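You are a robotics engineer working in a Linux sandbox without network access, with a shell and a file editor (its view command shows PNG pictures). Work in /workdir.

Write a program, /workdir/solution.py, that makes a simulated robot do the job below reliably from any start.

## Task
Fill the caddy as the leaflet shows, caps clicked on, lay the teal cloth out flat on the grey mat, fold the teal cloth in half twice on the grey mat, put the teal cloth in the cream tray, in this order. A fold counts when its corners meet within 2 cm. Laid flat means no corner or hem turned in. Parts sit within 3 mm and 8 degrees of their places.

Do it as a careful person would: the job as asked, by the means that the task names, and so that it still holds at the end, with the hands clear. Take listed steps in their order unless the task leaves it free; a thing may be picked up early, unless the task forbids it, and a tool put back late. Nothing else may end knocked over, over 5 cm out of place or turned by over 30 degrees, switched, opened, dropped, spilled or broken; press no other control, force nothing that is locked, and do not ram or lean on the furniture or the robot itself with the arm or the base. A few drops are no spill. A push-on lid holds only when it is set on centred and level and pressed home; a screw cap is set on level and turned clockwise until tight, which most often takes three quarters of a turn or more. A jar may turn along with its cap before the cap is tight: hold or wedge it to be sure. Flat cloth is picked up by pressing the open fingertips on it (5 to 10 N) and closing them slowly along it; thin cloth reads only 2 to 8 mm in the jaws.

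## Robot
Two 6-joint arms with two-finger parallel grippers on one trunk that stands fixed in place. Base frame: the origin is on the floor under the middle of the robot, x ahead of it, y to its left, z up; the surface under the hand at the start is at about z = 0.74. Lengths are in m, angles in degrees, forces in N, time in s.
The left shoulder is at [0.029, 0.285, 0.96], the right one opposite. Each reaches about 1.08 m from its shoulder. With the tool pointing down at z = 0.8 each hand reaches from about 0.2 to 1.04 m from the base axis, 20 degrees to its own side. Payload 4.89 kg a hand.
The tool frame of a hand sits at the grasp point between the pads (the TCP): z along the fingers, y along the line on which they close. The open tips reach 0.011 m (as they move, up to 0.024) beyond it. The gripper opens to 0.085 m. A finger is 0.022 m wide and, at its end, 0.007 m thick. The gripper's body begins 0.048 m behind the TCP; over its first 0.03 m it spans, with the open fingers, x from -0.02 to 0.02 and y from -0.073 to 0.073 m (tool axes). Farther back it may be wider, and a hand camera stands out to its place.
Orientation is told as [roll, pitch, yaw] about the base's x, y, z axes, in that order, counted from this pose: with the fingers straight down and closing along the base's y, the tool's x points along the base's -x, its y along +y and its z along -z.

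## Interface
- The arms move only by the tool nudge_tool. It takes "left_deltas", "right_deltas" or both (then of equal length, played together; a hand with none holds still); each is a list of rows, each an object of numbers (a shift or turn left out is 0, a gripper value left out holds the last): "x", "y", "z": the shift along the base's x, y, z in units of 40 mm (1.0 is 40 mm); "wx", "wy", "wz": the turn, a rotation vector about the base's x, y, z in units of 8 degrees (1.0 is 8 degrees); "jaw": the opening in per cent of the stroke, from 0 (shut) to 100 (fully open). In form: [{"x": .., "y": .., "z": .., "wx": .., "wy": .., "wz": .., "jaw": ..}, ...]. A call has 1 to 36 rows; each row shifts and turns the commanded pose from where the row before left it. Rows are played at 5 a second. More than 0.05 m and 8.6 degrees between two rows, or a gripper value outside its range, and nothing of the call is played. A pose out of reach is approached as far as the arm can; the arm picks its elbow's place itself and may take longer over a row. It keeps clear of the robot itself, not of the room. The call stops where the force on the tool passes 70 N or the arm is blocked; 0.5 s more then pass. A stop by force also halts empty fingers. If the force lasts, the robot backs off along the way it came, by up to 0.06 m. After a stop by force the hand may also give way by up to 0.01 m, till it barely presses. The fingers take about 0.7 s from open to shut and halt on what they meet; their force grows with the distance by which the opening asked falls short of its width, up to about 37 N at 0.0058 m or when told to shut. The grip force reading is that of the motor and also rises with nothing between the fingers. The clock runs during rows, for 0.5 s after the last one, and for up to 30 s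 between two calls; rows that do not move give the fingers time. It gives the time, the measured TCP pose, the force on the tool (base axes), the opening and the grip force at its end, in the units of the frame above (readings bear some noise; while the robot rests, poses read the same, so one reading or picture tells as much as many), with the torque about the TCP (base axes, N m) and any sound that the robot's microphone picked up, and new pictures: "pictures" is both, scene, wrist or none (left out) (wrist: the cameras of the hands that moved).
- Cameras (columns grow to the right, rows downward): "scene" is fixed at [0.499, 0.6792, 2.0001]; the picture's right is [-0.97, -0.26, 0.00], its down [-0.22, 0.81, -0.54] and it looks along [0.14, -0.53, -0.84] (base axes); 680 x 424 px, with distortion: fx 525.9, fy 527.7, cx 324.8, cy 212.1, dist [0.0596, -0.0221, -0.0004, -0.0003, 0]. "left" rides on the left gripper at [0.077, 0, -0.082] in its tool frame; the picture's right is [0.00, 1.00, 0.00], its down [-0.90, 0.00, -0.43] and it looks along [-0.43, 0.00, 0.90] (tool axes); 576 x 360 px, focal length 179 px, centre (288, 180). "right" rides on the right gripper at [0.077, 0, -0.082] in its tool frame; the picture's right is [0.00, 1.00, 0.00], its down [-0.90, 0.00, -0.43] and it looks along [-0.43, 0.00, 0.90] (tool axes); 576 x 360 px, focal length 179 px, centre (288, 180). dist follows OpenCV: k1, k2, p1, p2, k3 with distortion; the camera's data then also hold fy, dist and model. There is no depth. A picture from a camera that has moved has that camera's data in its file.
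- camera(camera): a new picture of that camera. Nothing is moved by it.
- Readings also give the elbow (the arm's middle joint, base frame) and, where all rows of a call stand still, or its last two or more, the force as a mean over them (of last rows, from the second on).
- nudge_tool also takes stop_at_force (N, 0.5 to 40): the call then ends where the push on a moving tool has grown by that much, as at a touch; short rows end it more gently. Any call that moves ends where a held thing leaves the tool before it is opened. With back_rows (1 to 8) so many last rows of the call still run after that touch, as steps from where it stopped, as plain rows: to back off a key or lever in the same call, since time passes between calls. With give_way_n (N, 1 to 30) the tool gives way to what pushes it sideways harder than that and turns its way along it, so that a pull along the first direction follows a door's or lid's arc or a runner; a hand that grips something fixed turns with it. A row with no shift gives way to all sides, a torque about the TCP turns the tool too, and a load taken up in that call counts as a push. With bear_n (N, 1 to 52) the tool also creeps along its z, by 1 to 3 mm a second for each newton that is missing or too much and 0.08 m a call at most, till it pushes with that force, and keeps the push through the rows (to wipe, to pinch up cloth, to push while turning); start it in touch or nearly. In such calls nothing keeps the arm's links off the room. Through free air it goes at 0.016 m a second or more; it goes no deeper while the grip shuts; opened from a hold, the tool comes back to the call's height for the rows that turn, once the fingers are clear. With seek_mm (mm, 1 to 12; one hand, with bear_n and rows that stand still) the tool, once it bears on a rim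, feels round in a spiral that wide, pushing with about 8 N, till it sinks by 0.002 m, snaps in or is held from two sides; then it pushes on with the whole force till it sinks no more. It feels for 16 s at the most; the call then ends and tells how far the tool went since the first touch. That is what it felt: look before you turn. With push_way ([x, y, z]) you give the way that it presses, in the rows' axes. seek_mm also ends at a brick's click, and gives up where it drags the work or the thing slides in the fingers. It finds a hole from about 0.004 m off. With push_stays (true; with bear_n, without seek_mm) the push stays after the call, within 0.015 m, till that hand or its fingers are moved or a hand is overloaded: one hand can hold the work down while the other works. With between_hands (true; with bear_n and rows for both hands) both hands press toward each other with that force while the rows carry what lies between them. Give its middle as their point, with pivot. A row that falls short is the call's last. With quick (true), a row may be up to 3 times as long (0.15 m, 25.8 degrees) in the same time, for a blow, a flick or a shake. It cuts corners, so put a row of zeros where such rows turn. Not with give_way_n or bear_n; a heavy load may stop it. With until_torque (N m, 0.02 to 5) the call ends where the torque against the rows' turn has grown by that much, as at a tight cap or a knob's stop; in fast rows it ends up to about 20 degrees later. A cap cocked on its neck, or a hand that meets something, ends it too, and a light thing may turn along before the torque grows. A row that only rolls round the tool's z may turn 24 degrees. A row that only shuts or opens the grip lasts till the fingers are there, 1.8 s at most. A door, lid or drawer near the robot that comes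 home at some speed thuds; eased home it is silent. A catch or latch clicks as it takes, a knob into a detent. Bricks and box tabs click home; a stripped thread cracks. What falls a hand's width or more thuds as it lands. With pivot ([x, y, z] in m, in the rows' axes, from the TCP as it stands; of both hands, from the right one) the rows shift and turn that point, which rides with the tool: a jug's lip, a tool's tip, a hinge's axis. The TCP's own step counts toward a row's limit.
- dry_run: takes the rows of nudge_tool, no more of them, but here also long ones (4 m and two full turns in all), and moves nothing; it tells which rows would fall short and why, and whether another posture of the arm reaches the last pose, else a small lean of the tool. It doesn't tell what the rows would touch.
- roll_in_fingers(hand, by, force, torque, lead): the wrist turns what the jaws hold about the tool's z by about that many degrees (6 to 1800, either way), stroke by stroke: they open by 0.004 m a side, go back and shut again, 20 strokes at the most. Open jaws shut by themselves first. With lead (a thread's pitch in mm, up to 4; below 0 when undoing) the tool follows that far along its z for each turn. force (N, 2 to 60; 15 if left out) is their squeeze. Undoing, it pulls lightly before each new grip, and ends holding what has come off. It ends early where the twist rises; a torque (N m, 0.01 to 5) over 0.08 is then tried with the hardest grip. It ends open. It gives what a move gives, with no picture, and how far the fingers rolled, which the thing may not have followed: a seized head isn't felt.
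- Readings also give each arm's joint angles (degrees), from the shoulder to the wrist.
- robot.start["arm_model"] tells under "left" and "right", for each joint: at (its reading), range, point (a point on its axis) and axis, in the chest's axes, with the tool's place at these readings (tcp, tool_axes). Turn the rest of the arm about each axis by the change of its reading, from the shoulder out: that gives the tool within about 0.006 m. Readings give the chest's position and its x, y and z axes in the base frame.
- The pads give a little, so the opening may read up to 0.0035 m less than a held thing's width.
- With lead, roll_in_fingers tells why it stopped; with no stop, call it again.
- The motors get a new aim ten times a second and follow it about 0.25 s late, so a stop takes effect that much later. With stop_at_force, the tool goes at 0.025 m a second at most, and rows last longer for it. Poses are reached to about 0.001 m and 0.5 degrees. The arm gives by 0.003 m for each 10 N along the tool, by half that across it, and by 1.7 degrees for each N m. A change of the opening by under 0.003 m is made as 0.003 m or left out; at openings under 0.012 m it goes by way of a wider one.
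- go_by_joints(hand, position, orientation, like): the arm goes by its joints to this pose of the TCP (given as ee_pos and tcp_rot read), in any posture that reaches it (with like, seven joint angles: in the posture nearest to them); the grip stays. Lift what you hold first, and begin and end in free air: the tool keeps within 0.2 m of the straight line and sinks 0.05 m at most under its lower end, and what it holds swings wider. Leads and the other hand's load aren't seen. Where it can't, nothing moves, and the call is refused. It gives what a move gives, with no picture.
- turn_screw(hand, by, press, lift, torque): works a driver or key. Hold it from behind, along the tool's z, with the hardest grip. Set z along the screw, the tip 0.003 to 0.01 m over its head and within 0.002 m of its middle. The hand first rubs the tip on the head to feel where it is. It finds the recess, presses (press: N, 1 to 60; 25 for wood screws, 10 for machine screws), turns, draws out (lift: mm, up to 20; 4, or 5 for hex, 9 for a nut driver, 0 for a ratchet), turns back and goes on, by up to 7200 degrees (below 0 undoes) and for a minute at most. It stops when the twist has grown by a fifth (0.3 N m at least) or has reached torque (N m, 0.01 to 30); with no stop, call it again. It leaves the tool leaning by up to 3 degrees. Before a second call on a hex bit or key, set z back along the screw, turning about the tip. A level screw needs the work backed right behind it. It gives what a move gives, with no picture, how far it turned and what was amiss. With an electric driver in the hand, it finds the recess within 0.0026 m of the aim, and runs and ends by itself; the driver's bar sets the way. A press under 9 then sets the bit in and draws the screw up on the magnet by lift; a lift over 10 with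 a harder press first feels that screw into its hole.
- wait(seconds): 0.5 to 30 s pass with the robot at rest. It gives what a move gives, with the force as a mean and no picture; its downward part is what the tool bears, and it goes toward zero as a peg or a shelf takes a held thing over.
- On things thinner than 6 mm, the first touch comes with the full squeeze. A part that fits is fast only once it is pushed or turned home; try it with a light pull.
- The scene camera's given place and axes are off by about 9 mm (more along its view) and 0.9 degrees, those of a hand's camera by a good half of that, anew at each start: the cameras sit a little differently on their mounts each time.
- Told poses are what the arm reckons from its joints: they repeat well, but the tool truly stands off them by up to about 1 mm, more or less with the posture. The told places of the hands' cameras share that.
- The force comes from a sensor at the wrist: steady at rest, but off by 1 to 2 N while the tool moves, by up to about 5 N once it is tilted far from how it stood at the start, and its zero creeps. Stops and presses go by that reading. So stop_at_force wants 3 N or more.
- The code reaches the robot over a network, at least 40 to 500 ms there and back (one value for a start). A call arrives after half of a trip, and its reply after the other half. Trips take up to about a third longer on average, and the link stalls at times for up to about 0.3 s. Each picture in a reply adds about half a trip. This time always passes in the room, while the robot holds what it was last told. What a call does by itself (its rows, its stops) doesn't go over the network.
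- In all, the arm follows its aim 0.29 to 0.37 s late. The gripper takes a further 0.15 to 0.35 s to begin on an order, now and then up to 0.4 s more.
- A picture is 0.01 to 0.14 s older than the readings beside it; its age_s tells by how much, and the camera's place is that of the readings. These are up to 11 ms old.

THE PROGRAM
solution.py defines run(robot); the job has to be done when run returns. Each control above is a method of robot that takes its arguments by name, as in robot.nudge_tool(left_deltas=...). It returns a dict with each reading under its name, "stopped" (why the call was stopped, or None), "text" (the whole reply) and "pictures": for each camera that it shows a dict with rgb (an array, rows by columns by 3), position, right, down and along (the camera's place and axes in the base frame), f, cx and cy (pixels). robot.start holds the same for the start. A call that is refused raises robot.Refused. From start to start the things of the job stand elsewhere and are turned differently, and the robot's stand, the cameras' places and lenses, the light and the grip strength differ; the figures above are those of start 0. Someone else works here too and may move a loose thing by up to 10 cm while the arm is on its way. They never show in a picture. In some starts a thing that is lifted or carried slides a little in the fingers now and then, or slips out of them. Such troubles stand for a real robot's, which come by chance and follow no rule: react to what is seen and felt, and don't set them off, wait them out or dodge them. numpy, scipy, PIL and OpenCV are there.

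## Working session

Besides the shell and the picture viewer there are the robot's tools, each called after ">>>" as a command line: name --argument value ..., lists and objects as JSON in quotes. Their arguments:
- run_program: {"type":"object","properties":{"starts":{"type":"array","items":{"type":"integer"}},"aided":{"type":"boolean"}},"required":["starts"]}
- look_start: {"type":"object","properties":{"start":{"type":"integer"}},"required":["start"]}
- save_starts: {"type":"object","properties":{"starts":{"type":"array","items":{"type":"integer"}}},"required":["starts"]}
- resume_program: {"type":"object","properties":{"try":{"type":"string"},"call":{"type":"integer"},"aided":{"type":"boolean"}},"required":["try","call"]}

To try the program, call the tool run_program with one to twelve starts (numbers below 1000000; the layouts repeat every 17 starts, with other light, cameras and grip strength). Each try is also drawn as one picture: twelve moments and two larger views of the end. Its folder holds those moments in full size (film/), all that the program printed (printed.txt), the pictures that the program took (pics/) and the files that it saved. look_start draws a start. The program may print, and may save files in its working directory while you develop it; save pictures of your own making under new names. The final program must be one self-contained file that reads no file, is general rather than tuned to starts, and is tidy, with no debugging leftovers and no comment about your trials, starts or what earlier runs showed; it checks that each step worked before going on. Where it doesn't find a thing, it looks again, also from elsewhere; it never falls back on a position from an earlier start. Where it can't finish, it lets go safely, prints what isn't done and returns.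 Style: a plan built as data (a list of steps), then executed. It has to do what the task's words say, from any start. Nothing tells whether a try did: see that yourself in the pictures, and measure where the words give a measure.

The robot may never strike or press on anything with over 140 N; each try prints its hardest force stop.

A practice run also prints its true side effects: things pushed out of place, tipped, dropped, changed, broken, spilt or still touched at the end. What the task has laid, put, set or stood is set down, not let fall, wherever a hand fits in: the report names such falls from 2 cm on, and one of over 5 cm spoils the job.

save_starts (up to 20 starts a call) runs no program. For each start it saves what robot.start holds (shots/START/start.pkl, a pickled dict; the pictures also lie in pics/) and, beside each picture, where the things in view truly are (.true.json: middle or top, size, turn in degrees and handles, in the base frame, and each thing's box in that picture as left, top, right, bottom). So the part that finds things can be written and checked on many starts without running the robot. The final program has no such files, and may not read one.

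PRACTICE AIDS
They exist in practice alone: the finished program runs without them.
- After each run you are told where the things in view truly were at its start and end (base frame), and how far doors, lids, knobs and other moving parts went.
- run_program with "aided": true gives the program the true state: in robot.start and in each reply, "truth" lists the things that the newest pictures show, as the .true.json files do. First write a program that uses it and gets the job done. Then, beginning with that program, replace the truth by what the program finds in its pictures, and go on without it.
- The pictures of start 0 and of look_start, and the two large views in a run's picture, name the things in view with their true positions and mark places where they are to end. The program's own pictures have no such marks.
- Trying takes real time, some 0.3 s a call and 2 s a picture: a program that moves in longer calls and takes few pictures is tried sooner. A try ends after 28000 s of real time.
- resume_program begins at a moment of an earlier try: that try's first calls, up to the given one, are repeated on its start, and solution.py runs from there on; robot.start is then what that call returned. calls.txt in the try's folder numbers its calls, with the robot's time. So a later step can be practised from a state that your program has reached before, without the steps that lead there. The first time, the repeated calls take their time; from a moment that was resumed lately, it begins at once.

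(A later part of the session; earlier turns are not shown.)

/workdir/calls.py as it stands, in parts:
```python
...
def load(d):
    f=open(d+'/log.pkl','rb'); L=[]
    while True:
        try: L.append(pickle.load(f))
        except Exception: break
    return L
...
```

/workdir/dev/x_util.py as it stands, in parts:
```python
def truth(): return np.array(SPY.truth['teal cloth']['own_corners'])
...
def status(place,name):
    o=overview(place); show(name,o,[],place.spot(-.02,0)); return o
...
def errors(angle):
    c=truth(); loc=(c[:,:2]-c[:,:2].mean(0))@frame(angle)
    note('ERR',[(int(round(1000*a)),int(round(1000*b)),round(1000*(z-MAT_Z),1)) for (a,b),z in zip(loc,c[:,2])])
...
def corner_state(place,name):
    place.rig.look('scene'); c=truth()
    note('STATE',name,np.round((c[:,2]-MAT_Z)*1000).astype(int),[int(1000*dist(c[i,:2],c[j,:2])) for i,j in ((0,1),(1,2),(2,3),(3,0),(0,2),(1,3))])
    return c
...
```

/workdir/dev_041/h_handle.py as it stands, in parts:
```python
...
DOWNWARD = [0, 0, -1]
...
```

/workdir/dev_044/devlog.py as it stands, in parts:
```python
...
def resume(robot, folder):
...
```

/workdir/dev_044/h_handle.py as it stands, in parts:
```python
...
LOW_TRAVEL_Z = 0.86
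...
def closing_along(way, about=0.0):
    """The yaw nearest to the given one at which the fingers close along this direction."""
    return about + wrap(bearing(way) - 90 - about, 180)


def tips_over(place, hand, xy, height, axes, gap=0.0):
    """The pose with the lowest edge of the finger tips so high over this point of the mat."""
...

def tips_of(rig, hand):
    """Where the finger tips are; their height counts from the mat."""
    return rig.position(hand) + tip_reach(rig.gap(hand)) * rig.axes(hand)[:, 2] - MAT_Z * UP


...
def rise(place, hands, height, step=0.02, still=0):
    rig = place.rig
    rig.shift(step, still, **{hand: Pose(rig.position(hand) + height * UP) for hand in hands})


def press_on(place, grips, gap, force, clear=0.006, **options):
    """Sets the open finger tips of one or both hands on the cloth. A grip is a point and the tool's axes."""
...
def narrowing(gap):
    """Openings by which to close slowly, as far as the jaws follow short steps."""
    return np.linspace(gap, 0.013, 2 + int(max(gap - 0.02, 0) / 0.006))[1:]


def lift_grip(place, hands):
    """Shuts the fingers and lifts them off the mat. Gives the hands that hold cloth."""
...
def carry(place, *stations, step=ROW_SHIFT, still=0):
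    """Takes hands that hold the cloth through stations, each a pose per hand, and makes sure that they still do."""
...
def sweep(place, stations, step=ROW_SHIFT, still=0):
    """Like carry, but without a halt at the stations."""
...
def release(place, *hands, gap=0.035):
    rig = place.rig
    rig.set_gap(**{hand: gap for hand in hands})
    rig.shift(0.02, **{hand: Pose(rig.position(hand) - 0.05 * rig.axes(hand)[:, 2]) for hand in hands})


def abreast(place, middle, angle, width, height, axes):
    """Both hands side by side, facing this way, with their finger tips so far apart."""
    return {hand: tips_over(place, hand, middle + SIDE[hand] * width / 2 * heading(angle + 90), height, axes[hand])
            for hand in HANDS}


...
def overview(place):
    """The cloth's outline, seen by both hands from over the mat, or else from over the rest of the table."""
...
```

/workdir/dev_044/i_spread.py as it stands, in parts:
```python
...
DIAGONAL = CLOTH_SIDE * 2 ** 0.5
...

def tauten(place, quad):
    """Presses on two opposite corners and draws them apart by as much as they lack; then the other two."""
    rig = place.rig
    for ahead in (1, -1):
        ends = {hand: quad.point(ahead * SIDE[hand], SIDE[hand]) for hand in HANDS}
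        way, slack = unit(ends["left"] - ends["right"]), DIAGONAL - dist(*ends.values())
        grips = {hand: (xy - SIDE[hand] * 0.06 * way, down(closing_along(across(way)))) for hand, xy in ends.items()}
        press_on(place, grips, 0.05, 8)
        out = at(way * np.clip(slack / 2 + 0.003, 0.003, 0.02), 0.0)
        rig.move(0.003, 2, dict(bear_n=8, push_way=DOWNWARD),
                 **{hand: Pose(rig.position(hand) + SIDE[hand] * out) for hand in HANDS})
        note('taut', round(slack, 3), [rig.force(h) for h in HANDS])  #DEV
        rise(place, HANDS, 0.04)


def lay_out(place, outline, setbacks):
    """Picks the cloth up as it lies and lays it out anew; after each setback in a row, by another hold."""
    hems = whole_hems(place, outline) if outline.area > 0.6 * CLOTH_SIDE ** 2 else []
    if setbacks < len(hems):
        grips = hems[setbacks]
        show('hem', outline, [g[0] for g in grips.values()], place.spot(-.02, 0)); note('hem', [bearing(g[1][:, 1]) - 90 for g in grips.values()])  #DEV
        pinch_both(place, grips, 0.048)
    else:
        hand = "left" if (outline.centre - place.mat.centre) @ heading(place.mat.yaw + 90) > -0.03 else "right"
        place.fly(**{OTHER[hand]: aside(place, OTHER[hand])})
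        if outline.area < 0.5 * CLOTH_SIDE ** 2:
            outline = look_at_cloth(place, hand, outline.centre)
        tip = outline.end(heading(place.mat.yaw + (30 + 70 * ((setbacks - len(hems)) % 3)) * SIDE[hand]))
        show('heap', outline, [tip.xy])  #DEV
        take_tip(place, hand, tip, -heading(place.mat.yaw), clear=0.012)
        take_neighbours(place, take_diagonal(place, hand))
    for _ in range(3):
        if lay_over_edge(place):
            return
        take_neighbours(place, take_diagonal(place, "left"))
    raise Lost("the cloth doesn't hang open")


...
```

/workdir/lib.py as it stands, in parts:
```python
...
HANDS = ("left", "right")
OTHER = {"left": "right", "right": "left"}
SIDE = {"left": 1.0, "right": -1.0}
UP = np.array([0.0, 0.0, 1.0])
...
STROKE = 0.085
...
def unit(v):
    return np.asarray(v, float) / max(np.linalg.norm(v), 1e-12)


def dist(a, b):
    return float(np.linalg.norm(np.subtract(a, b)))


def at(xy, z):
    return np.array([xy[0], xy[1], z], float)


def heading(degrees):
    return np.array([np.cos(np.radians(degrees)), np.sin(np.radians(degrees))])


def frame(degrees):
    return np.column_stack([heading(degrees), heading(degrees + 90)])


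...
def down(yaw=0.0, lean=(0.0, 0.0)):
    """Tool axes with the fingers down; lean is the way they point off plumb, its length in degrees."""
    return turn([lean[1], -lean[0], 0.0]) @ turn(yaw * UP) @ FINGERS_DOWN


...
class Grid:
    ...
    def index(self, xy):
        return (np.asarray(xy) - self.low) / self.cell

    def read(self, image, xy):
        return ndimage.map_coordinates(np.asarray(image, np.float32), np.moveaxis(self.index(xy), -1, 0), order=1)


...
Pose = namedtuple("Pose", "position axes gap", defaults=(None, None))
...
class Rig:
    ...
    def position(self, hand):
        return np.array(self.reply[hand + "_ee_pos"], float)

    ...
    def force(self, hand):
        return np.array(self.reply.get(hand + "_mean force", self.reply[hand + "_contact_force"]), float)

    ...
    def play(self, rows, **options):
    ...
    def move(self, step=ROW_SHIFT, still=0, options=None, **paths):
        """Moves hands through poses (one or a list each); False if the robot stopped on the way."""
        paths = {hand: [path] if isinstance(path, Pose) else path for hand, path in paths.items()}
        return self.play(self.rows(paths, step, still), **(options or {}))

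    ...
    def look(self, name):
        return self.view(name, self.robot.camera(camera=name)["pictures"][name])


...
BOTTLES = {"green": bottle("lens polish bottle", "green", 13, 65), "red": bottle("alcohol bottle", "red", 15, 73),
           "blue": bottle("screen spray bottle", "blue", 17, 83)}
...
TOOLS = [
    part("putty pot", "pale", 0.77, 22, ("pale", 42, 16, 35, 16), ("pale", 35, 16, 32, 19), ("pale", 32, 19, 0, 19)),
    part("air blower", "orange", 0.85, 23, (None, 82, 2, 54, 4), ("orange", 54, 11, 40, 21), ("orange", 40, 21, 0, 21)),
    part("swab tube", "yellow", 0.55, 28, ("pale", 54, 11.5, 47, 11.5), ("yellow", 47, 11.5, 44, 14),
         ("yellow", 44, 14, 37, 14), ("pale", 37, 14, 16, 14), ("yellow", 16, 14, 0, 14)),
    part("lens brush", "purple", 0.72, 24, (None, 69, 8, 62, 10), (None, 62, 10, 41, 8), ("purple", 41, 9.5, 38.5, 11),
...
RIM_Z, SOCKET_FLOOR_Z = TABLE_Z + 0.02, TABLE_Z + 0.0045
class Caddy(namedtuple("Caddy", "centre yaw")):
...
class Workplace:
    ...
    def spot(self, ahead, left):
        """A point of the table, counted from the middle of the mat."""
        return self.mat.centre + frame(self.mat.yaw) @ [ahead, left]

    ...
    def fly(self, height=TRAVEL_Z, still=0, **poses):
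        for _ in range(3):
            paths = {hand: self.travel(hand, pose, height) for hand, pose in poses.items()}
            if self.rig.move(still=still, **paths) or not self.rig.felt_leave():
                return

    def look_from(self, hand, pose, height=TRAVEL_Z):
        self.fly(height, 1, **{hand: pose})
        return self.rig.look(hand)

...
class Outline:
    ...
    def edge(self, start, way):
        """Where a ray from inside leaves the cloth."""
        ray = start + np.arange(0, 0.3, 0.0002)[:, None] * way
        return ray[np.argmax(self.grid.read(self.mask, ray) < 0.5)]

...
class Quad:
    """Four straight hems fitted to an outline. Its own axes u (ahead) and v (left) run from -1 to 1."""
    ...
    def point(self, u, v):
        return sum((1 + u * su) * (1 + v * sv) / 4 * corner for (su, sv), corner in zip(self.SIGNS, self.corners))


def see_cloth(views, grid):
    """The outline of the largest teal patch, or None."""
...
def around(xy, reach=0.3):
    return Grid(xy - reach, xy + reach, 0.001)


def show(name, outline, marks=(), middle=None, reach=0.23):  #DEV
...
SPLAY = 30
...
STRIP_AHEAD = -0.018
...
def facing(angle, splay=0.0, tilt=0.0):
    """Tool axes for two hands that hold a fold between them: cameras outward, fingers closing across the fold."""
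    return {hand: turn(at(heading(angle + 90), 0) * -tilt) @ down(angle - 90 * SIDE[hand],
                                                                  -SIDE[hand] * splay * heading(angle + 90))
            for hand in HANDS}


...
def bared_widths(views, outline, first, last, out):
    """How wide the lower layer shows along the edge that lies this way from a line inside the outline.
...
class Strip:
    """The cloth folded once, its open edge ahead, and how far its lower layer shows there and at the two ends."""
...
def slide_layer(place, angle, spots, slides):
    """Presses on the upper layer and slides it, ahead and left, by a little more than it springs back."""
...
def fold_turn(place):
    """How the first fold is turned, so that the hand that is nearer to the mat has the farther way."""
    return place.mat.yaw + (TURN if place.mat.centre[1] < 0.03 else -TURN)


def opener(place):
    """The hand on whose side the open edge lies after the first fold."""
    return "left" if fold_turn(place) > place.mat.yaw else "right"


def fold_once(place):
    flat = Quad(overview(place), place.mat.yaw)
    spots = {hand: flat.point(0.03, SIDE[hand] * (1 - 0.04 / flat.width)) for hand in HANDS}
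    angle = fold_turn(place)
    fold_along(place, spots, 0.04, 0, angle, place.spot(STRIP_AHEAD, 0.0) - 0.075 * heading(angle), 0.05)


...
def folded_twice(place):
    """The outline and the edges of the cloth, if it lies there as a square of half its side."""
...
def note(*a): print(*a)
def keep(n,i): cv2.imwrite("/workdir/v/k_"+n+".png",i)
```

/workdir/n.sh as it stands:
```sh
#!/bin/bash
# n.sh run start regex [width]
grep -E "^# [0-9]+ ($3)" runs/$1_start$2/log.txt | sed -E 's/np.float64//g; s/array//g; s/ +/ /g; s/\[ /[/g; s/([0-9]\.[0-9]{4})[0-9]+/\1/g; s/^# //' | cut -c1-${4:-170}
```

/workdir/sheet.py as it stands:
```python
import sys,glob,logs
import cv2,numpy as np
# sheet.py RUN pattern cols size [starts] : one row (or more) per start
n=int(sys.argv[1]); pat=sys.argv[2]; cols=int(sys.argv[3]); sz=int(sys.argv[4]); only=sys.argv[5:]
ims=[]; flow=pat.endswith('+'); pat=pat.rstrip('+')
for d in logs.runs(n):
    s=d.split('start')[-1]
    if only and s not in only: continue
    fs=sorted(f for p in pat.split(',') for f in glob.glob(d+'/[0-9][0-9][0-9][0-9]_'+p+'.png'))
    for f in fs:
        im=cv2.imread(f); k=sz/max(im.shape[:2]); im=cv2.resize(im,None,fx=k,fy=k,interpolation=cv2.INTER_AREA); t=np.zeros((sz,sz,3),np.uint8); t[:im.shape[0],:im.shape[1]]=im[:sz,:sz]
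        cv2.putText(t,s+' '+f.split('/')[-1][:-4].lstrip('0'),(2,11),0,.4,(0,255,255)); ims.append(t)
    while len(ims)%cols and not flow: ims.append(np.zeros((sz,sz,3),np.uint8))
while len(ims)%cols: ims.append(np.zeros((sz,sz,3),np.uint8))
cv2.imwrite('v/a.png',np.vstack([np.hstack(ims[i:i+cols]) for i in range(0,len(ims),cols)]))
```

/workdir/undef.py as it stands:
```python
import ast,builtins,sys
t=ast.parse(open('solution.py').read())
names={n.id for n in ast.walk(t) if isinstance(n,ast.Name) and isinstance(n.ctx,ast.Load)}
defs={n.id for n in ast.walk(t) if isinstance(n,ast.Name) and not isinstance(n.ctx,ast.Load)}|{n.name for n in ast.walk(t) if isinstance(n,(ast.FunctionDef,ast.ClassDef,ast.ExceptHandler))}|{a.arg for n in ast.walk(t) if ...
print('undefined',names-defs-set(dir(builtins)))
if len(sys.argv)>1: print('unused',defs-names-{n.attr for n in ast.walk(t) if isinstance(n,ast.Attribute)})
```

```bash
cd /workdir; ./n.sh 046 48 'STATE|corner|REL'; python3 sheet.py 46 'cu+' 6 260
```

```text
5 STATE start [1 1 5 20] [293, 296, 283, 280, 415, 399]
5 corner 3 [0.8632 0.2108] [0.852 0.203 0.762] left
14 STATE pressed [1 1 5 0] [293, 296, 292, 295, 415, 416]
14 REL [4. -2.] [-26. 0.] 0.0409 1.7
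18 STATE after0.04 [1 1 5 14] [293, 296, 290, 289, 415, 410]
18 REL [-2. 1.] [-20. 30.] 0.0851 38.2
23 STATE pressed [1 1 5 0] [293, 296, 292, 295, 415, 416]
23 REL [4. -2.] [-27. -0.] 0.0409 1.8
26 STATE held0.02 [1 1 6 0] [295, 295, 284, 284, 411, 407]
26 REL [-6. -3.] [-26. -0.] 0.0199 1.4
32 STATE after0.02 [1 1 6 9] [296, 295, 287, 285, 409, 413]
32 REL [0. -1.] [-20. 30.] 0.0851 38.4
37 STATE pressed [1 1 6 0] [296, 295, 289, 290, 409, 418]
37 REL [5. -3.] [-27. -0.] 0.0405 1.6
41 STATE held0.0 [1 1 6 0] [296, 295, 274, 275, 408, 398]
41 REL [-15. -3.] [-26. -1.] 0.0036 1.7
47 STATE after0.0 [1 1 6 7] [296, 295, 287, 287, 408, 415]
47 REL [3. -3.] [-19. 30.] 0.0847 38.2
52 STATE pressed [1 1 6 0] [296, 295, 287, 289, 408, 417]
52 REL [4. -4.] [-31. -0.] 0.0503 1.8
56 STATE held0.0 [1 1 6 0] [296, 295, 271, 272, 406, 395]
56 REL [-17. -4.] [-32. -1.] 0.0068 1.5
62 STATE after0.0 [1 1 6 8] [296, 295, 285, 285, 406, 414]
62 REL [2. -3.] [-20. 30.] 0.0847 38.1
```

View /workdir/v/a.png

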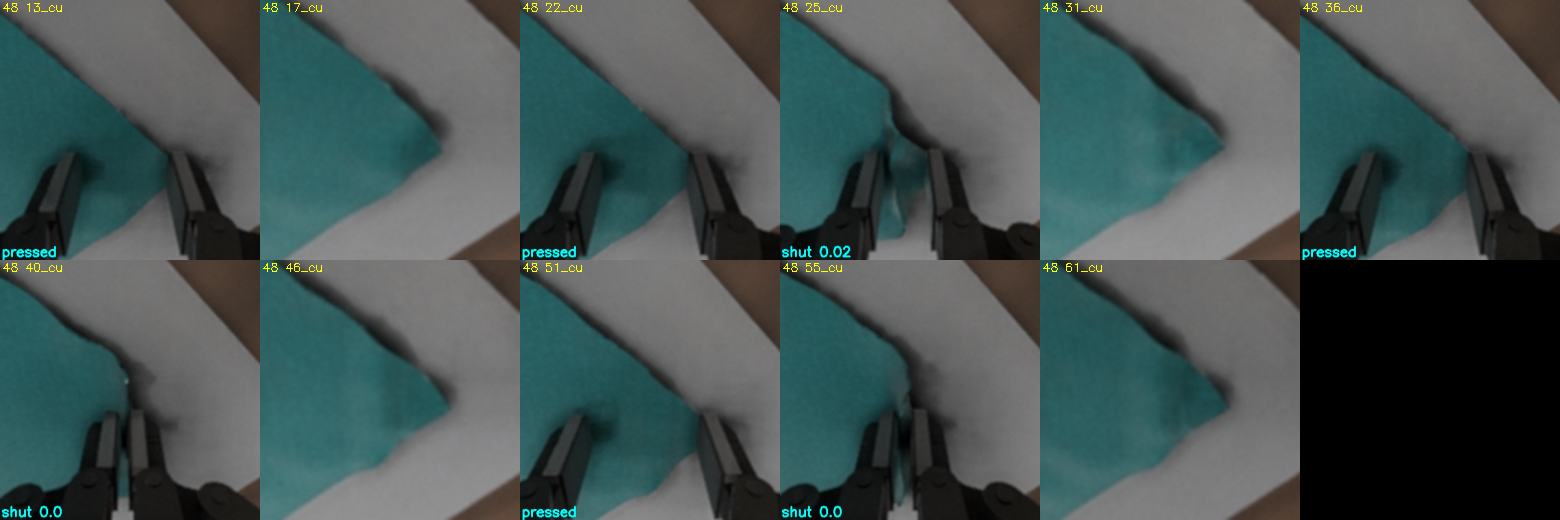

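```bash
cd /workdir && python3 - <<'E'
import glob,json,numpy as np,pickle
for s in range(17):
    fs=glob.glob(f'shots/{s}/pics/*scene*.true.json')
    if not fs: continue
    t=json.load(open(fs[0])); t=t if isinstance(t,list) else t.get('things',t)
    d={x['name']:x for x in t}
    m=[x for x in t if x['name']=='grey mat'][0]; mc=np.array((m.get('top') or m['centre'])[:2])
    tr=[x for x in t if x['name']=='cream tray'][0]
    l=d.get('leaflet')
    print(s,mc,'leaf',l and (np.round(np.array(l['centre'][:2])-mc,3),l['centre'][2],l.get('size'),l.get('turn',l.get('yaw'))),'tray',np.round(np.array((tr.get('top') or tr['centre'])[:2])-mc,3),tr.get('turn',tr.get('yaw')))
E
grep -n "def hand_boxes" -A14 dev/f_caddy.py; grep -n "def obstacles" -A14 dev/f_caddy.py
```

```text
0 [ 0.783 -0.035] leaf None tray [0.148 0.341] -95.0
1 [ 0.883 -0.085] leaf None tray [0.166 0.362] -102.0
2 [0.833 0.065] leaf None tray [0.162 0.335] -98.0
3 [ 0.833 -0.035] leaf None tray [0.198 0.328] -89.0
4 [0.733 0.015] leaf None tray [0.13  0.346] -89.0
5 [ 0.833 -0.035] leaf None tray [0.179 0.331] -83.0
6 [0.833 0.015] leaf None tray [0.145 0.33 ] -100.0
7 [0.733 0.065] leaf None tray [0.142 0.326] -86.0
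8 [0.833 0.015] leaf None tray [0.162 0.355] -91.0
9 [0.783 0.065] leaf (array([ 0.303, -0.242]), 0.873, [0.42, 0.193, 0.265], -101.0) tray [0.216 0.342] -116.0
10 [0.733 0.065] leaf None tray [0.247 0.317] -105.0
11 [ 0.783 -0.035] leaf None tray [0.16  0.367] -80.0
12 [0.783 0.065] leaf None tray [0.191 0.337] -107.0
13 [0.783 0.015] leaf None tray [0.132 0.323] -91.0
14 [0.733 0.065] leaf None tray [0.146 0.326] -88.0
15 [0.683 0.065] leaf None tray [0.163 0.363] -86.0
16 [0.483 0.015] leaf (array([ 0.325, -0.108]), 0.873, [0.42, 0.193, 0.265], -87.0) tray [0.163 0.322] -107.0
78:def hand_boxes(grip, half_gap, pitch):
79-    """Fingers, links, body and camera of a hand with its tips at this height, as level boxes: the height of the
80-    underside, how far the middle lies behind the tips, and half the size."""
81-    sin, cos = np.sin(np.radians(pitch)), np.cos(np.radians(pitch))
82-    shapes = ((-0.004, 0.0, (0.012, half_gap + 0.014)), (0.034, 0.0, (0.02, half_gap + 0.032)),
83-              (0.07, 0.0, (0.03, 0.073)), (0.086, CAMERA_BEHIND, (0.025, 0.035)))
84-    return [(grip + up * cos - (back + size[0] - 0.012) * sin, up * sin + back * cos, size) for up, back, size in shapes]
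85-
86-
87-def clearance(xy, yaw, behind, size, spot, radius):
88-    outside = np.abs((spot - xy) @ frame(yaw) + [behind, 0.0]) - size
89-    return np.linalg.norm(np.maximum(outside, 0), axis=-1) + np.minimum(outside.max(-1), 0) - radius
90-
91-
92-def grasp_yaw(place, thing, xy, pitch):
69:def obstacles(place, but):
70-    """What stands on the table, as upright cylinders: place, radius and height."""
71-    feet = [(thing, xy, 0.0) for thing, xy in place.standing.items() if thing != but]
72-    feet += [(thing, place.caddy.socket(thing.socket), z - TABLE_Z) for thing, z in place.placed.items()]
73-    cylinders = [(xy, max(upper, lower) / 1000, raised + top / 1000)
74-                 for thing, xy, raised in feet for _, top, upper, _, lower in thing.bands]
75-    return cylinders + [(place.caddy.socket(colour), rim + 0.003, RIM_Z - TABLE_Z) for colour, (_, _, rim) in SOCKETS.items()]
76-
77-
78-def hand_boxes(grip, half_gap, pitch):
79-    """Fingers, links, body and camera of a hand with its tips at this height, as level boxes: the height of the
80-    underside, how far the middle lies behind the tips, and half the size."""
81-    sin, cos = np.sin(np.radians(pitch)), np.cos(np.radians(pitch))
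82-    shapes = ((-0.004, 0.0, (0.012, half_gap + 0.014)), (0.034, 0.0, (0.02, half_gap + 0.032)),
83-              (0.07, 0.0, (0.03, 0.073)), (0.086, CAMERA_BEHIND, (0.025, 0.035)))
```

```bash
cd /workdir && sed -n 1,68p dev/f_caddy.py; cat dev/x_s2.py
```

```text
# ---------------------------------------------------------------- filling the caddy

WORKER = "right"
CAMERA_BEHIND = 0.077
JAW_ROOM = 0.016
SQUEEZE = 0.012
CAP_OVERLAP = 0.0105
LOOK_Z = 0.885
CARRY_HEIGHT = 0.025
TRIES = 7
# Rounds of places to look from: ahead and left of the middle of the mat, and height.
VANTAGES = (((-0.09, -0.2, 0.96), (-0.09, -0.37, 0.96), (-0.09, -0.53, 0.96), (0.04, -0.42, 0.97)),
            ((0.02, -0.2, 0.95), (-0.1, -0.05, 0.95), (-0.14, -0.29, 0.92), (-0.14, -0.46, 0.92), (0.03, -0.56, 0.95)),
            ((0.0, -0.33, 0.92), (0.05, -0.08, 0.96), (-0.06, 0.08, 0.98)))


def survey(place, wanted=None, rounds=1, gap=STROKE):
    """Notes where the caddy and the loose parts stand; looks from more places till it has seen the wanted one."""
    grid, views = place.grid(0.002), []
    grid = Grid(grid.low, (grid.xy[-1, -1, 0], place.spot(0, 0.2)[1]), grid.cell)
    before_leaflet = (grid.xy - place.mat.centre) @ heading(place.mat.yaw) < 0.17
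    for number, spots in enumerate(VANTAGES, 1):
        views += [place.look_from(WORKER, place.hover(WORKER, place.spot(x, y), z, gap=gap)) for x, y, z in spots]
        if number < rounds:
            continue
        place.caddy = place.caddy or find_caddy(views, grid)
        if place.caddy is None:
            continue
        allowed, place.standing = place.table.covers(grid.xy) & ~place.caddy.covers(grid.xy), {}
        for thing in PARTS:
            if thing not in place.placed:
                xy, quality = find_part(views, grid, thing, allowed & before_leaflet)
                if quality < 0.45 and number == len(VANTAGES):
                    xy, quality = find_part(views, grid, thing, allowed)
                    quality -= 0.25
                note('survey', thing.name, xy, round(quality, 2), off(thing, xy))  #DEV
                if quality >= 0.45:
                    place.standing[thing] = xy
        if wanted is None or wanted in place.standing:
            return
    raise Failed(f"the {wanted.name if place.caddy and wanted else 'caddy'} is not to be seen")


def pitched(yaw, pitch):
    return down(yaw, pitch * heading(yaw))


def look_down_on(place, xy, yaw=0.0, gap=STROKE, z=LOOK_Z):
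    """A picture with the camera right over the point, or as near to that as the arm reaches."""
    for offset in (CAMERA_BEHIND, 0.05, 0.02):
        pose = Pose(at(xy + offset * heading(yaw), z), down(yaw), gap)
        if place.rig.reaches(WORKER, pose.position, pose.axes):
            return place.look_from(WORKER, pose, z)
    return place.look_from(WORKER, place.hover(WORKER, xy, z, yaw, gap), z)


def measure_caddy(place, gap=STROKE, z=LOOK_Z):
    """Takes the caddy's exact place from a close view, and gives that view."""
    for tried in range(4):
        if place.caddy is None:
            survey(place, None, min(1 + tried // 2, len(VANTAGES)), gap)
        view = look_down_on(place, place.caddy.centre - [0.02 + 0.01 * tried, 0.0], gap=gap, z=z)
        place.caddy = fit_caddy(view, place.caddy)
        if place.caddy:
            return view
    raise Failed("the caddy's sockets can't be made out")


def run(robot):
    global CLOTHLOG
    CLOTHLOG=False
    place=Workplace(robot); rig=place.rig
    get_bearings(place); limit(place,800)
    try:
        for step in (lay_flat,fold_once,fold_again,put_in_tray):
            step(place); note('DONE',step.__name__,rig.reply['time'])
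    except (TimeUp,Lost) as e: note('END',repr(e))
```

```bash
cd /workdir && grep -n "class Caddy" -A22 dev/d_parts.py; grep -n "^PARTS\|^BOTTLES\|^CAPS\|^TOOLS\|^SOCKETS\|^RIM_Z\|^FLOOR" dev/*.py; grep -n "place.placed\[" dev/f_caddy.py; grep -n "return Caddy\|Caddy(" dev/*.py
```

```text
43:class Caddy(namedtuple("Caddy", "centre yaw")):
44-    def socket(self, colour):
45-        x, y, _ = SOCKETS[colour]
46-        return self.centre + x * heading(self.yaw) + y * heading(self.yaw + 90)
47-
48-    def covers(self, xy, margin=0.0):
49-        local = (xy - self.centre) @ frame(self.yaw)
50-        return np.all(np.abs(local) < CADDY_HALF + margin, -1)
51-
52-
53-def overhead(views, grid, colour, z, favour=0):
54-    """A colour's likeness on the level z, averaged over the views that see each cell; favour is that of near ones."""
55-    total, count = 0.0, 0.0
56-    for view in views:
57-        pixels = grid.pixels(view, z)
58-        weight = view.sees(pixels) / np.linalg.norm(lifted(grid.xy, z) - view.origin, axis=-1) ** favour
59-        total, count = total + view.sample(pixels, view.colour(colour)) * weight, count + weight
60-    return (total / np.maximum(count, 1e-9)).astype(np.float32)
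61-
62-
63-def ring_mean(image, grid, inner, outer):
64-    reach = int(outer / grid.cell) + 1
65-    radius = np.hypot(*np.mgrid[-reach:reach + 1, -reach:reach + 1]) * grid.cell
dev/d_parts.py:23:BOTTLES = {"green": bottle("lens polish bottle", "green", 13, 65), "red": bottle("alcohol bottle", "red", 15, 73),
dev/d_parts.py:25:CAPS = {"green": cap("green", 11), "red": cap("red", 13), "blue": cap("blue", 15)}
dev/d_parts.py:26:TOOLS = [
dev/d_parts.py:33:PARTS = [*BOTTLES.values(), *CAPS.values(), *TOOLS]
dev/d_parts.py:36:SOCKETS = {"pale": (-0.028, -0.079, 0.0225), "purple": (-0.028, -0.027, 0.0145), "orange": (-0.028, 0.027, 0.0245),
dev/d_parts.py:40:RIM_Z, SOCKET_FLOOR_Z = TABLE_Z + 0.02, TABLE_Z + 0.0045
319:            place.placed[thing] = SOCKET_FLOOR_Z
365:                place.placed[thing] = seat
374:        z = place.placed[thing]
376:            del place.placed[thing]
dev/d_parts.py:43:class Caddy(namedtuple("Caddy", "centre yaw")):
dev/d_parts.py:95:        origin = Caddy(np.zeros(2), yaw)
dev/d_parts.py:101:    return Caddy(centre, yaw) if score > 0.13 else None
dev/d_parts.py:111:        now, steps, marks = Caddy(values[:2], values[2]), np.linspace(-reach, reach, 29), {}
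dev/d_parts.py:124:            return np.concatenate([np.linalg.norm(points - Caddy(v[:2], v[2]).socket(colour), axis=1) - SOCKETS[colour][2]
dev/d_parts.py:132:    return Caddy(values[:2], values[2]) if np.sum(np.abs(fit.fun) < 0.0007) >= 45 else None
```

```bash
cd /workdir && python3 - <<'E'
s=open('dev/i_spread.py').read()
a=s.index('def tauten(place, quad):'); b=s.index('def lay_out(')
s=s[:a]+'''def smooth_corners(place, quad):
    """Wipes two opposite corners out to their tips, draws them apart by as much as they lack and bends them against
    any curl; then the other two."""
    rig, gap = place.rig, 0.04
    for ahead in (1, -1):
        tips = {hand: quad.point(ahead * SIDE[hand], SIDE[hand]) for hand in HANDS}
        way, slack = unit(tips["left"] - tips["right"]), DIAGONAL - dist(*tips.values())
        out, pull = {hand: at(SIDE[hand] * way, 0) for hand in HANDS}, np.clip(slack / 2, 0.002, 0.02)
        poses = {}
        for hand, xy in tips.items():
            xy = xy - (0.01 + gap / 2) * out[hand][:2]
            axes = tips_over(place, hand, xy + pull * out[hand][:2], 0.0, down(closing_along(way)), gap).axes
            poses[hand] = tips_over(place, hand, xy - lowest_edge(axes), 0.005, axes, gap)

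        def shifted(outward, up=0.0, opening=gap):
            return {hand: Pose(pose.position + outward * out[hand] + up * UP, pose.axes, opening)
                    for hand, pose in poses.items()}

        place.fly(LOW_TRAVEL_Z, **shifted(-0.035, 0.03))
        rig.move(0.015, **shifted(-0.035))
        rig.move(0.008, 1, **shifted(0.0))
        rig.play({hand: [{}] * 5 for hand in HANDS}, bear_n=7, push_way=DOWNWARD)
        poses = {hand: Pose(rig.position(hand)) for hand in HANDS}
        corner_state(place, 'pressed')  #DEV
        for path in ([shifted(pull)], [shifted(pull - (gap - opening) / 2, 0.0, opening) for opening in narrowing(gap)],
                     [shifted(pull + 0.001 - (gap - opening) / 2, 0.0, opening) for opening in (0.022, 0.031, gap)]):
            rig.move(0.005, 2, dict(bear_n=7, push_way=DOWNWARD), **{hand: [each[hand] for each in path] for hand in HANDS})
            corner_state(place, 'step')  #DEV
        rise(place, HANDS, 0.04)


'''+s[b:]
s=s.replace('tauten(place, quad)','smooth_corners(place, quad)')
open('dev/i_spread.py','w').write(s)
s=open('dev/h_handle.py').read()
s=s.replace('''def tips_of(rig, hand):''','''def lowest_edge(axes):
    """The way from the middle of a leaning finger's tip to where it touches the mat."""
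    return -0.009 * np.clip(axes[2, 0] / 0.15, -1, 1) * axes[:2, 0]


def tips_of(rig, hand):''')
open('dev/h_handle.py','w').write(s)
open('dev/x_util.py','a').write('''
def fake_caddy(place):
    place.caddy=Caddy(place.spot(.083,-.34),place.mat.yaw); place.placed={t:SOCKET_FLOOR_Z for t in [*BOTTLES.values(),*TOOLS]}
def variant():
    q=open('/workdir/queue.txt').read().split('\\n'); open('/workdir/queue.txt','w').write('\\n'.join(q[1:])); note('VARIANT',q[0]); return eval('dict('+q[0]+')')
''')
E
cat > dev/x_g1.py <<'E'
def edge_tool(place,hand,xy,inward,axes,gap):
    """grip whose lowest finger edge is at xy"""
    return (xy+0.011*np.cos(np.radians(SPLAY))*inward,axes)
def wide(place,name):
    for h in HANDS:
        keep(name,cv2.resize(np.clip(place.rig.look(h).raw[20:300,148:428,::-1],0,255).astype(np.uint8),(400,400),interpolation=cv2.INTER_CUBIC))
def fold2(place,V):
    rig=place.rig
    strip=Strip(place,place.spot(STRIP_AHEAD,0.0),fold_turn(place))
    for _ in range(2):
        slides,quad=strip.slides(),strip.quad
        if np.abs([*slides.values()]).max()<=V.get('tol',.006): break
        note('slides',slides)
        slide_layer(place,quad.yaw,{hand: quad.point(0.2, 0) + SIDE[hand] * 0.112 * heading(quad.yaw + 90) for hand in HANDS},slides)
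        strip=Strip(place,quad.centre,quad.yaw)
    quad=strip.quad; out=heading(quad.yaw); op=opener(place); cl=OTHER[op]
    first=quad.yaw-90*SIDE[op]; tools=facing(first,SPLAY); gap=V.get('gap',.046)
    place.fly(LOW_TRAVEL_Z,**abreast(place,quad.centre,first,.26,.11,tools))
    closed=quad.point(-1,0)
    press_on(place,{cl:edge_tool(place,cl,closed+V.get('pullat',.022)*out,out,tools[cl],gap)},gap,7)
    pull=V.get('seam',.0085)-strip.bared_middle+V.get('extra',.002)
    rig.move(.003,2,dict(bear_n=7,push_way=DOWNWARD,push_stays=True),**{cl:Pose(rig.position(cl)-at(pull*out,0))})
    view=place.look_from(op,tips_over(place,op,strip.hem+.01*out,.06,tools[op],gap)._replace(gap=STROKE),.8)
    o=see_cloth([view],around(quad.centre)); hem=np.mean([o.edge(quad.point(0.6,v),out)@out for v in (-.15,0,.15)])-strip.hem@out
    w=bared_widths([view],o,quad.point(.6,.2),quad.point(.6,-.2),out)
    note('BARE',round(pull*1000,1),'hem moved',round(hem*1000,1),'seam',np.round(w[::5]*1000,1)); errors(quad.yaw); show('bare',o,[strip.hem],strip.hem,.08)
    grip=edge_tool(place,op,strip.hem+(hem-V.get('inside',.003))*out,-out,tools[op],gap)
    press_on(place,{op:grip},gap,8,push_stays=True)
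    grips={op:grip,cl:(tips_of(rig,cl)[:2],tools[cl])}
    if 'closed' in V:
        rise(place,[cl],.05)
        view=rig.look(cl); o=see_cloth([view],around(quad.centre))
        e=np.mean([o.edge(quad.point(-0.7,v),-out)@out for v in (-.15,0,.15)])-closed@out; note('closed edge moved',round(e*1000,1))
        grips[cl]=edge_tool(place,cl,closed+(e+V['closed'])*out,out,tools[cl],gap)
        press_on(place,{cl:grips[cl]},gap,8)
    rig.play({h:[{}]*2 for h in HANDS},bear_n=8,push_way=DOWNWARD); wide(place,'f2')
    for _ in range(4):
        rows=[{"jaw":float(100*g/STROKE)} for g in narrowing(max(0.013,*map(rig.gap,HANDS)))]
        if rig.play({h:rows for h in HANDS},bear_n=8,push_way=DOWNWARD): break
    lift_grip(place,HANDS); wide(place,'f2')
    spots={h:tips_of(rig,h)[:2] for h in HANDS}
    middle,width=sum(spots.values())/2,dist(*spots.values())+V.get('wider',0); splay=SPLAY
    angle,end,drag=place.mat.yaw,place.spot(-.11,0),.06; way=heading(angle); start=end+(.14+drag)*way
    carry(place,abreast(place,middle,first,width,.165,facing(first,splay)),
          *(abreast(place,middle+share*(start-middle),first+share*(angle-first),width,.16,facing(first+share*(angle-first),splay)) for share in (.5,1.)),step=.02,still=1)
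    wide(place,'f2'); errors(angle); note('HANG',np.round(1000*(truth()[:,:2]-tips_of(rig,op)[:2])@frame(angle)).tolist(),[rig.force(h) for h in HANDS])
    low=.008+splay/6000
    way_down=((.14+drag,.14,0),(.125,.105,0),(.035,.03,20-splay/2),(.02,low,30-splay/2),(0.,low,30-splay/2))
    st=[abreast(place,end+a*way,angle,width,h,facing(angle,splay,t)) for a,h,t in way_down]
    sweep(place,st[:3],step=.015); sweep(place,st[3:],step=.008,still=1); release(place,*HANDS,gap=.026)
    folded_twice(place)
def run(robot):
    V=variant(); place=resume(robot,V['run']); rig=place.rig; fake_caddy(place)
    if V.get('flat',1):
        quad=Quad(overview(place),place.mat.yaw); corner_state(place,'start')
        smooth_corners(place,quad); status(place,'laid'); corner_state(place,'smoothed'); note('DONE smooth',rig.reply['time'])
        fold_once(place); note('DONE fold_once',rig.reply['time'])
    fold2(place,V)
E
cat > queue.txt <<'E'
run='044_start48',closed=.002
E
./mk.sh dev/x_util.py dev/x_g1.py && python3 undef.py
```

```text
undefined set()
```

>>> resume_program --try "044_start48" --call 379 --aided true

```text
start 48: the program ran to its end; ended at 813 s after 92 calls; force stops 0; side effects: none; picture: runs/047_start48/film.png
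truly, at the start (base frame, m): screen spray bottle middle [0.678, -0.398, 0.782], turned -91.0 degrees; alcohol bottle middle [0.641, -0.214, 0.777], turned 58.0 degrees; lens polish bottle middle [0.582, -0.369, 0.773], turned 125.0 degrees; swab tube middle [0.714, -0.17, 0.767], turned 81.0 degrees; air blower middle [0.655, -0.486, 0.781], turned -39.0 degrees; lens brush middle [0.665, -0.164, 0.775], turned 32.0 degrees; cleaning putty pot middle [0.524, -0.178, 0.761], turned -19.0 degrees; blue bottle cap middle [0.711, -0.317, 0.75], turned 133.0 degrees; red bottle cap middle [0.551, -0.25, 0.75], turned -120.0 degrees; green bottle cap middle [0.581, -0.182, 0.75], turned 171.0 degrees; teal cloth middle [0.605, 0.377, 0.768], its own corners [[0.522, 0.433, 0.754], [0.607, 0.398, 0.741], [0.68, 0.398, 0.741], [0.551, 0.402, 0.77]], 18% lying open; grey mat top [0.733, 0.065, 0.742], turned -90.0 degrees; cream tray top [0.879, 0.39, 0.744], turned -88.0 degrees; cleaning caddy middle [0.816, -0.275, 0.75], turned -90.0 degrees
truly, at the end (base frame, m): screen spray bottle middle [0.844, -0.215, 0.786], turned -90.0 degrees; alcohol bottle middle [0.844, -0.275, 0.781], turned 27.0 degrees; lens polish bottle middle [0.844, -0.335, 0.777], turned 125.0 degrees; swab tube middle [0.787, -0.193, 0.772], turned 76.0 degrees; air blower middle [0.787, -0.247, 0.786], turned -40.0 degrees; lens brush middle [0.786, -0.301, 0.779], turned 32.0 degrees; cleaning putty pot middle [0.788, -0.353, 0.766], turned -19.0 degrees; blue bottle cap middle [0.844, -0.215, 0.827], turned 134.0 degrees; red bottle cap middle [0.844, -0.275, 0.817], turned -102.0 degrees; green bottle cap middle [0.844, -0.335, 0.809], turned 164.0 degrees; teal cloth middle [0.695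, 0.081, 0.75], its own corners [[0.762, 0.095, 0.743], [0.751, 0.087, 0.743], [0.751, -0.005, 0.743], [0.743, -0.009, 0.755]], 30% lying open; grey mat top [0.733, 0.065, 0.742], turned -90.0 degrees; cream tray top [0.879, 0.39, 0.744], turned -88.0 degrees; cleaning caddy middle [0.816, -0.275, 0.75], turned -90.0 degrees; cream tray middle [0.879, 0.39, 0.751], turned -88.0 degrees; leaflet middle [1.071, -0.177, 0.873], turned -93.0 degrees
CRASH  recent call last):
  File "solution.py", line 2171, in run
    try: _run(SPY)
         ~~~~^^^^^
  File "solution.py", line 2128, in run
    fold2(place,V)
    ~~~~~^^^^^^^^^
  File "solution.py", line 2121, in fold2
    folded_twice(place)
    ~~~~~~~~~~~~^^^^^^^
  File "solution.py", line 1914, in folded_twice
    raise Lost("the second fold is askew")
<run_path>.Lost: the second fold is askew

real 319
```

```bash
cd /workdir; ./n.sh 047 48 'STATE|ERR|HANG|BARE|closed|strip|slides|DONE|Trace|gaps'; python3 sheet.py 47 'laid,bare,f2,fold2+' 5 310
```

```text
5 STATE start [1 1 5 20] [293, 296, 283, 280, 415, 399]
10 STATE pressed [1 0 5 0] [293, 296, 290, 293, 414, 414]
12 STATE step [1 0 5 0] [293, 296, 291, 294, 414, 415]
14 STATE step [1 0 5 0] [277, 276, 275, 278, 413, 369]
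16 STATE step [1 0 5 0] [292, 293, 285, 288, 413, 406]
22 STATE pressed [0 2 0 7] [292, 293, 285, 286, 412, 405]
24 STATE step [0 2 0 7] [292, 294, 285, 287, 413, 405]
26 STATE step [0 2 0 7] [274, 276, 267, 270, 363, 405]
28 STATE step [0 2 0 7] [290, 292, 283, 285, 408, 405]
34 STATE smoothed [1 2 4 7] [291, 292, 283, 286, 409, 405]
34 DONE smooth 710.2
44 gaps {'left': (0.0025, 22.1), 'right': (0.0025, 22.7)}
50 ERR [(-1, 148, (32.0)), (-7, -144, (29.0)), (0, -146, (26.0)), (8, 142, (33.0))]
54 DONE fold_once 749.7
57 strip [0.1536 0.2971 0.1492 0.2938] -59.4 bared [2.5185 0. 0. ] ends [4.625 2.1875]
57 ERR [(3, 149, (1.0)), (0, -147, (1.0)), (1, -146, (6.0)), (-4, 144, (10.0))]
64 BARE 10.5 hem moved -6.5 seam [1.5 1.5 1.5 2. 2. 4.5]
64 ERR [(4, 147, (1.0)), (-1, -145, (1.0)), (-1, -141, (7.0)), (-3, 139, (10.0))]
69 closed edge moved -2.6
78 gaps {'left': (0.004, 6.2), 'right': (0.0025, 22.3)}
85 ERR [(-31, 49, (1.0)), (-34, 40, (1.0)), (20, -43, (28.0)), (46, -46, (37.0))]
85 HANG [[-62.0, 89.0], [-65.0, 80.0], [-11.0, -3.0], [15.0, -6.0]] [([0.4, -1.2, -0.8]), ([0.2, 0.1, 0.4])]
92 ERR [(10, 53, (1.0)), (-1, 45, (1.0)), (-1, -47, (1.0)), (-9, -51, (13.0))]
92 Traceback (most recent call last):
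```

View /workdir/v/a.png

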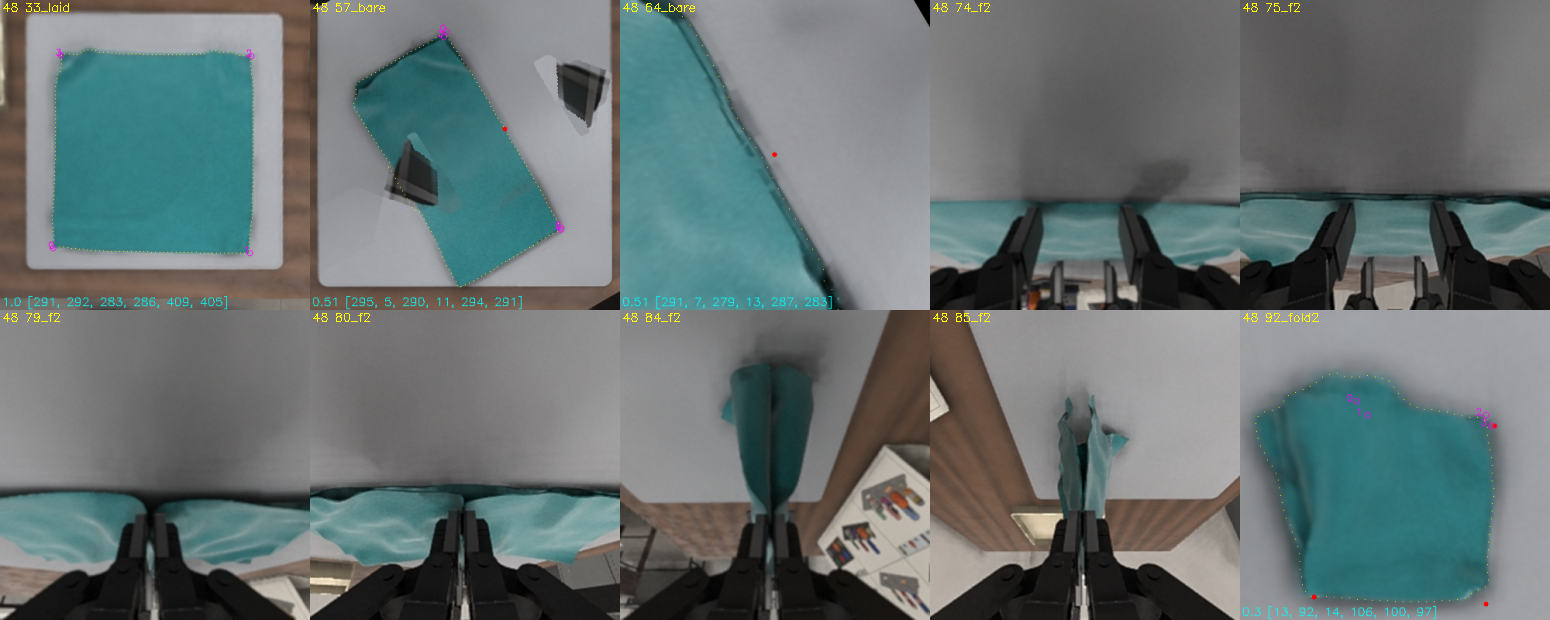

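```bash
cd /workdir && cat > t_slide.py <<'E'
import sys,pickle,numpy as np,re,glob
np.set_printoptions(precision=1,suppress=True,linewidth=200)
for d in sorted(glob.glob(f'runs/{sys.argv[1]}_*')):
    T={}; n=-1; t=None
    with open(d+'/log.pkl','rb') as f:
        while True:
            try: e=pickle.load(f)
            except Exception: break
            n+=1
            for x in e[2].get('truth',[]):
                if x['name']=='teal cloth': t=np.array(x['own_corners'])
            T[n]=t
    prev=None; out=[]
    for l in open(d+'/log.txt'):
        m=re.match(r'# (\d+) strip \[.*?\] (\S+) bared \[(.*?)\] ends \[(.*?)\]',l)
        if m:
            c=T[int(m[1])]; a=np.radians(float(m[2])); R=np.array([[np.cos(a),-np.sin(a)],[np.sin(a),np.cos(a)]])
            mv='' if prev is None else str(np.round((c-prev)[:,:2]@R*1000).astype(int).tolist()).replace(' ','')
            out.append(f"  {m[1]} bared {np.array(m[3].split(),float)} ends {np.array(m[4].split(),float)} {mv}"); prev=c
        if re.match(r'# \d+ slides',l): out.append('    '+re.sub(r'array|\s+',' ',l[2:]).strip()[:90])
    if out: print(d); print('\n'.join(out))
E
python3 t_slide.py 044 | cut -c1-130
```

```text
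runs/044_start47
  525 bared [0.3 0.  1.8] ends [2.  8.4] 
    525 slides {'left':  ([-0.006 , -0.0064]), 'right':  ([-0.0022, -0.0064])}
  533 bared [6.4 3.6 3.4] ends [8.2 3.9] [[0,0],[0,-1],[-6,-3],[-4,-5]]
  544 bared [6.7 8.7 5. ] ends [9.4 4. ] [[0,0],[0,0],[1,-2],[-1,4]]
runs/044_start48
  402 bared [6.2 0.  0.3] ends [7.9 0.2] 
    402 slides {'left':  ([0.0022, 0.0077]), 'right':  ([-0.006 , 0.0077])}
  410 bared [1.6 0.2 5.3] ends [2.1 8.3] [[0,0],[0,0],[-7,8],[3,3]]
  420 bared [5.5 3.9 6.3] ends [5.7 9.6] [[0,0],[0,0],[1,1],[-3,-3]]
  430 bared [3.4 3.9 6.6] ends [8.1 8.8] [[0,0],[0,0],[1,1],[-1,-2]]
  440 bared [8.6 8.  7.3] ends [ 8.6 10.2] [[0,0],[0,0],[0,1],[-1,-1]]
runs/044_start49
  428 bared [0. 0. 2.] ends [2.5 2.9] 
    428 slides {'left':  ([-0.006 , -0.0002]), 'right':  ([-0.002 , -0.0002])}
  436 bared [5.4 3.5 5. ] ends [1.5 2.8] [[0,0],[-4,0],[-7,0],[0,0]]
  446 bared [5.9 6.  6.2] ends [2.  4.9] [[0,0],[-1,3],[0,-1],[0,0]]
  457 bared [6.3 6.8 6.4] ends [2.5 4.9] [[0,0],[0,0],[0,0],[0,0]]
  467 bared [6.  7.  6.3] ends [2.  4.9] [[0,0],[0,0],[0,0],[0,0]]
  477 bared [6.5 7.  6.5] ends [2.5 4.9] [[0,0],[0,0],[0,0],[0,0]]
  487 bared [6.5 7.2 6.3] ends [2.5 4.6] [[0,0],[0,0],[0,0],[0,0]]
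runs/044_start50
  461 bared [16.   8.3  1. ] ends [ 0.  12.5] 
    461 slides {'left':  ([ 0.012 , -0.0125]), 'right':  ([-0.006 , -0.0125])}
  469 bared [2.5 5.9 8. ] ends [5.3 1.8] [[0,0],[0,0],[16,-15],[-7,-13]]
  479 bared [2.5 7.2 7.9] ends [7.  0.8] [[0,0],[0,0],[1,-3],[0,0]]
runs/044_start53
  395 bared [0.6 0.  0. ] ends [2.5 0. ] 
    395 slides {'left':  ([-0.006 , 0.0025]), 'right':  ([-0.006 , 0.0025])}
  403 bared [7.3 3.5 3.8] ends [0.6 3.5] [[0,0],[-8,4],[-7,3],[0,0]]
  413 bared [10.  0.  0.] ends [1. 4.] [[0,0],[-2,-3],[0,2],[0,0]]
  423 bared [14.6  0.   0. ] ends [3.1 5. ] [[0,0],[-4,-2],[-2,3],[0,0]]
  433 bared [18.6 24.1 24.5] ends [ 1.6 10. ] [[0,0],[-3,-2],[-2,3],[0,0]]
  443 bared [12.6  7.2  3.8] ends [0.7 7.8] [[0,0],[1,8],[10,-3],[0,0]]
runs/044_start55
  371 bared [0.6 0.  1.7] ends [2. 2.] 
    371 slides {'left':  ([-0.006, 0. ]), 'right':  ([-0.0023, 0. ])}
  380 bared [3.2 3.1 3.6] ends [2.  3.2] [[0,0],[-4,0],[-3,-2],[0,0]]
  391 bared [2.  3.  4.5] ends [2.8 5. ] [[0,0],[1,3],[1,-1],[0,0]]
  401 bared [3.5 3.6 5.2] ends [3.8 3.6] [[0,0],[-1,1],[0,-1],[0,0]]
  411 bared [4.  3.8 9.3] ends [5.5 8.5] [[0,0],[-2,3],[-1,-2],[0,0]]
  421 bared [ 3.4  4.4 10.8] ends [6.7 9.1] [[0,0],[-1,1],[1,-1],[0,0]]
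  432 bared [4.  3.8 9.9] ends [6.9 8.7] [[0,0],[-1,-1],[0,0],[0,0]]
  443 bared [4.5 4.7 9.9] ends [7.1 9.3] [[0,0],[0,0],[-1,0],[0,0]]
  556 bared [0.2 0.  1.9] ends [0.  2.5] [[0,-1],[5,288],[6,8],[3,-296]]
    556 slides {'left':  ([-0.006 , -0.0025]), 'right':  ([-0.0021, -0.0025])}
  564 bared [3.  3.6 3.6] ends [2.  0.5] [[0,0],[1,-1],[-5,-4],[-3,-2]]
  574 bared [3.  7.4 4.7] ends [2.  3.1] [[0,0],[0,0],[1,-2],[1,3]]
runs/044_start57
  461 bared [1.3 0.  0.9] ends [2.  3.5] 
    461 slides {'left':  ([-0.006 , -0.0015]), 'right':  ([-0.006 , -0.0015])}
  469 bared [7.4 4.8 7.1] ends [5.5 1.2] [[-8,-2],[-7,-2],[-1,0],[0,0]]
    469 slides {'left':  ([0.0034, 0.0042]), 'right':  ([0.0031, 0.0042])}
  477 bared [3.6 2.7 2.6] ends [1.4 5. ] [[5,4],[6,4],[1,0],[0,0]]
  487 bared [5.8 6.8 3.5] ends [4.3 6. ] [[0,-4],[-1,2],[-1,0],[0,0]]
  497 bared [5.6 7.1 2.9] ends [3.9 6.5] [[0,0],[0,0],[0,0],[0,0]]
runs/044_start58
  385 bared [3.4 0.3 0.1] ends [6.4 0. ] 
    385 slides {'left':  ([-0.0006, 0.0064]), 'right':  ([-0.006 , 0.0064])}
  393 bared [4.  2.2 5.2] ends [1.6 5. ] [[-7,6],[0,0],[0,0],[-4,3]]
  403 bared [5.9 8.7 6.3] ends [4.1 7.1] [[1,3],[0,0],[-1,0],[-2,-2]]
```

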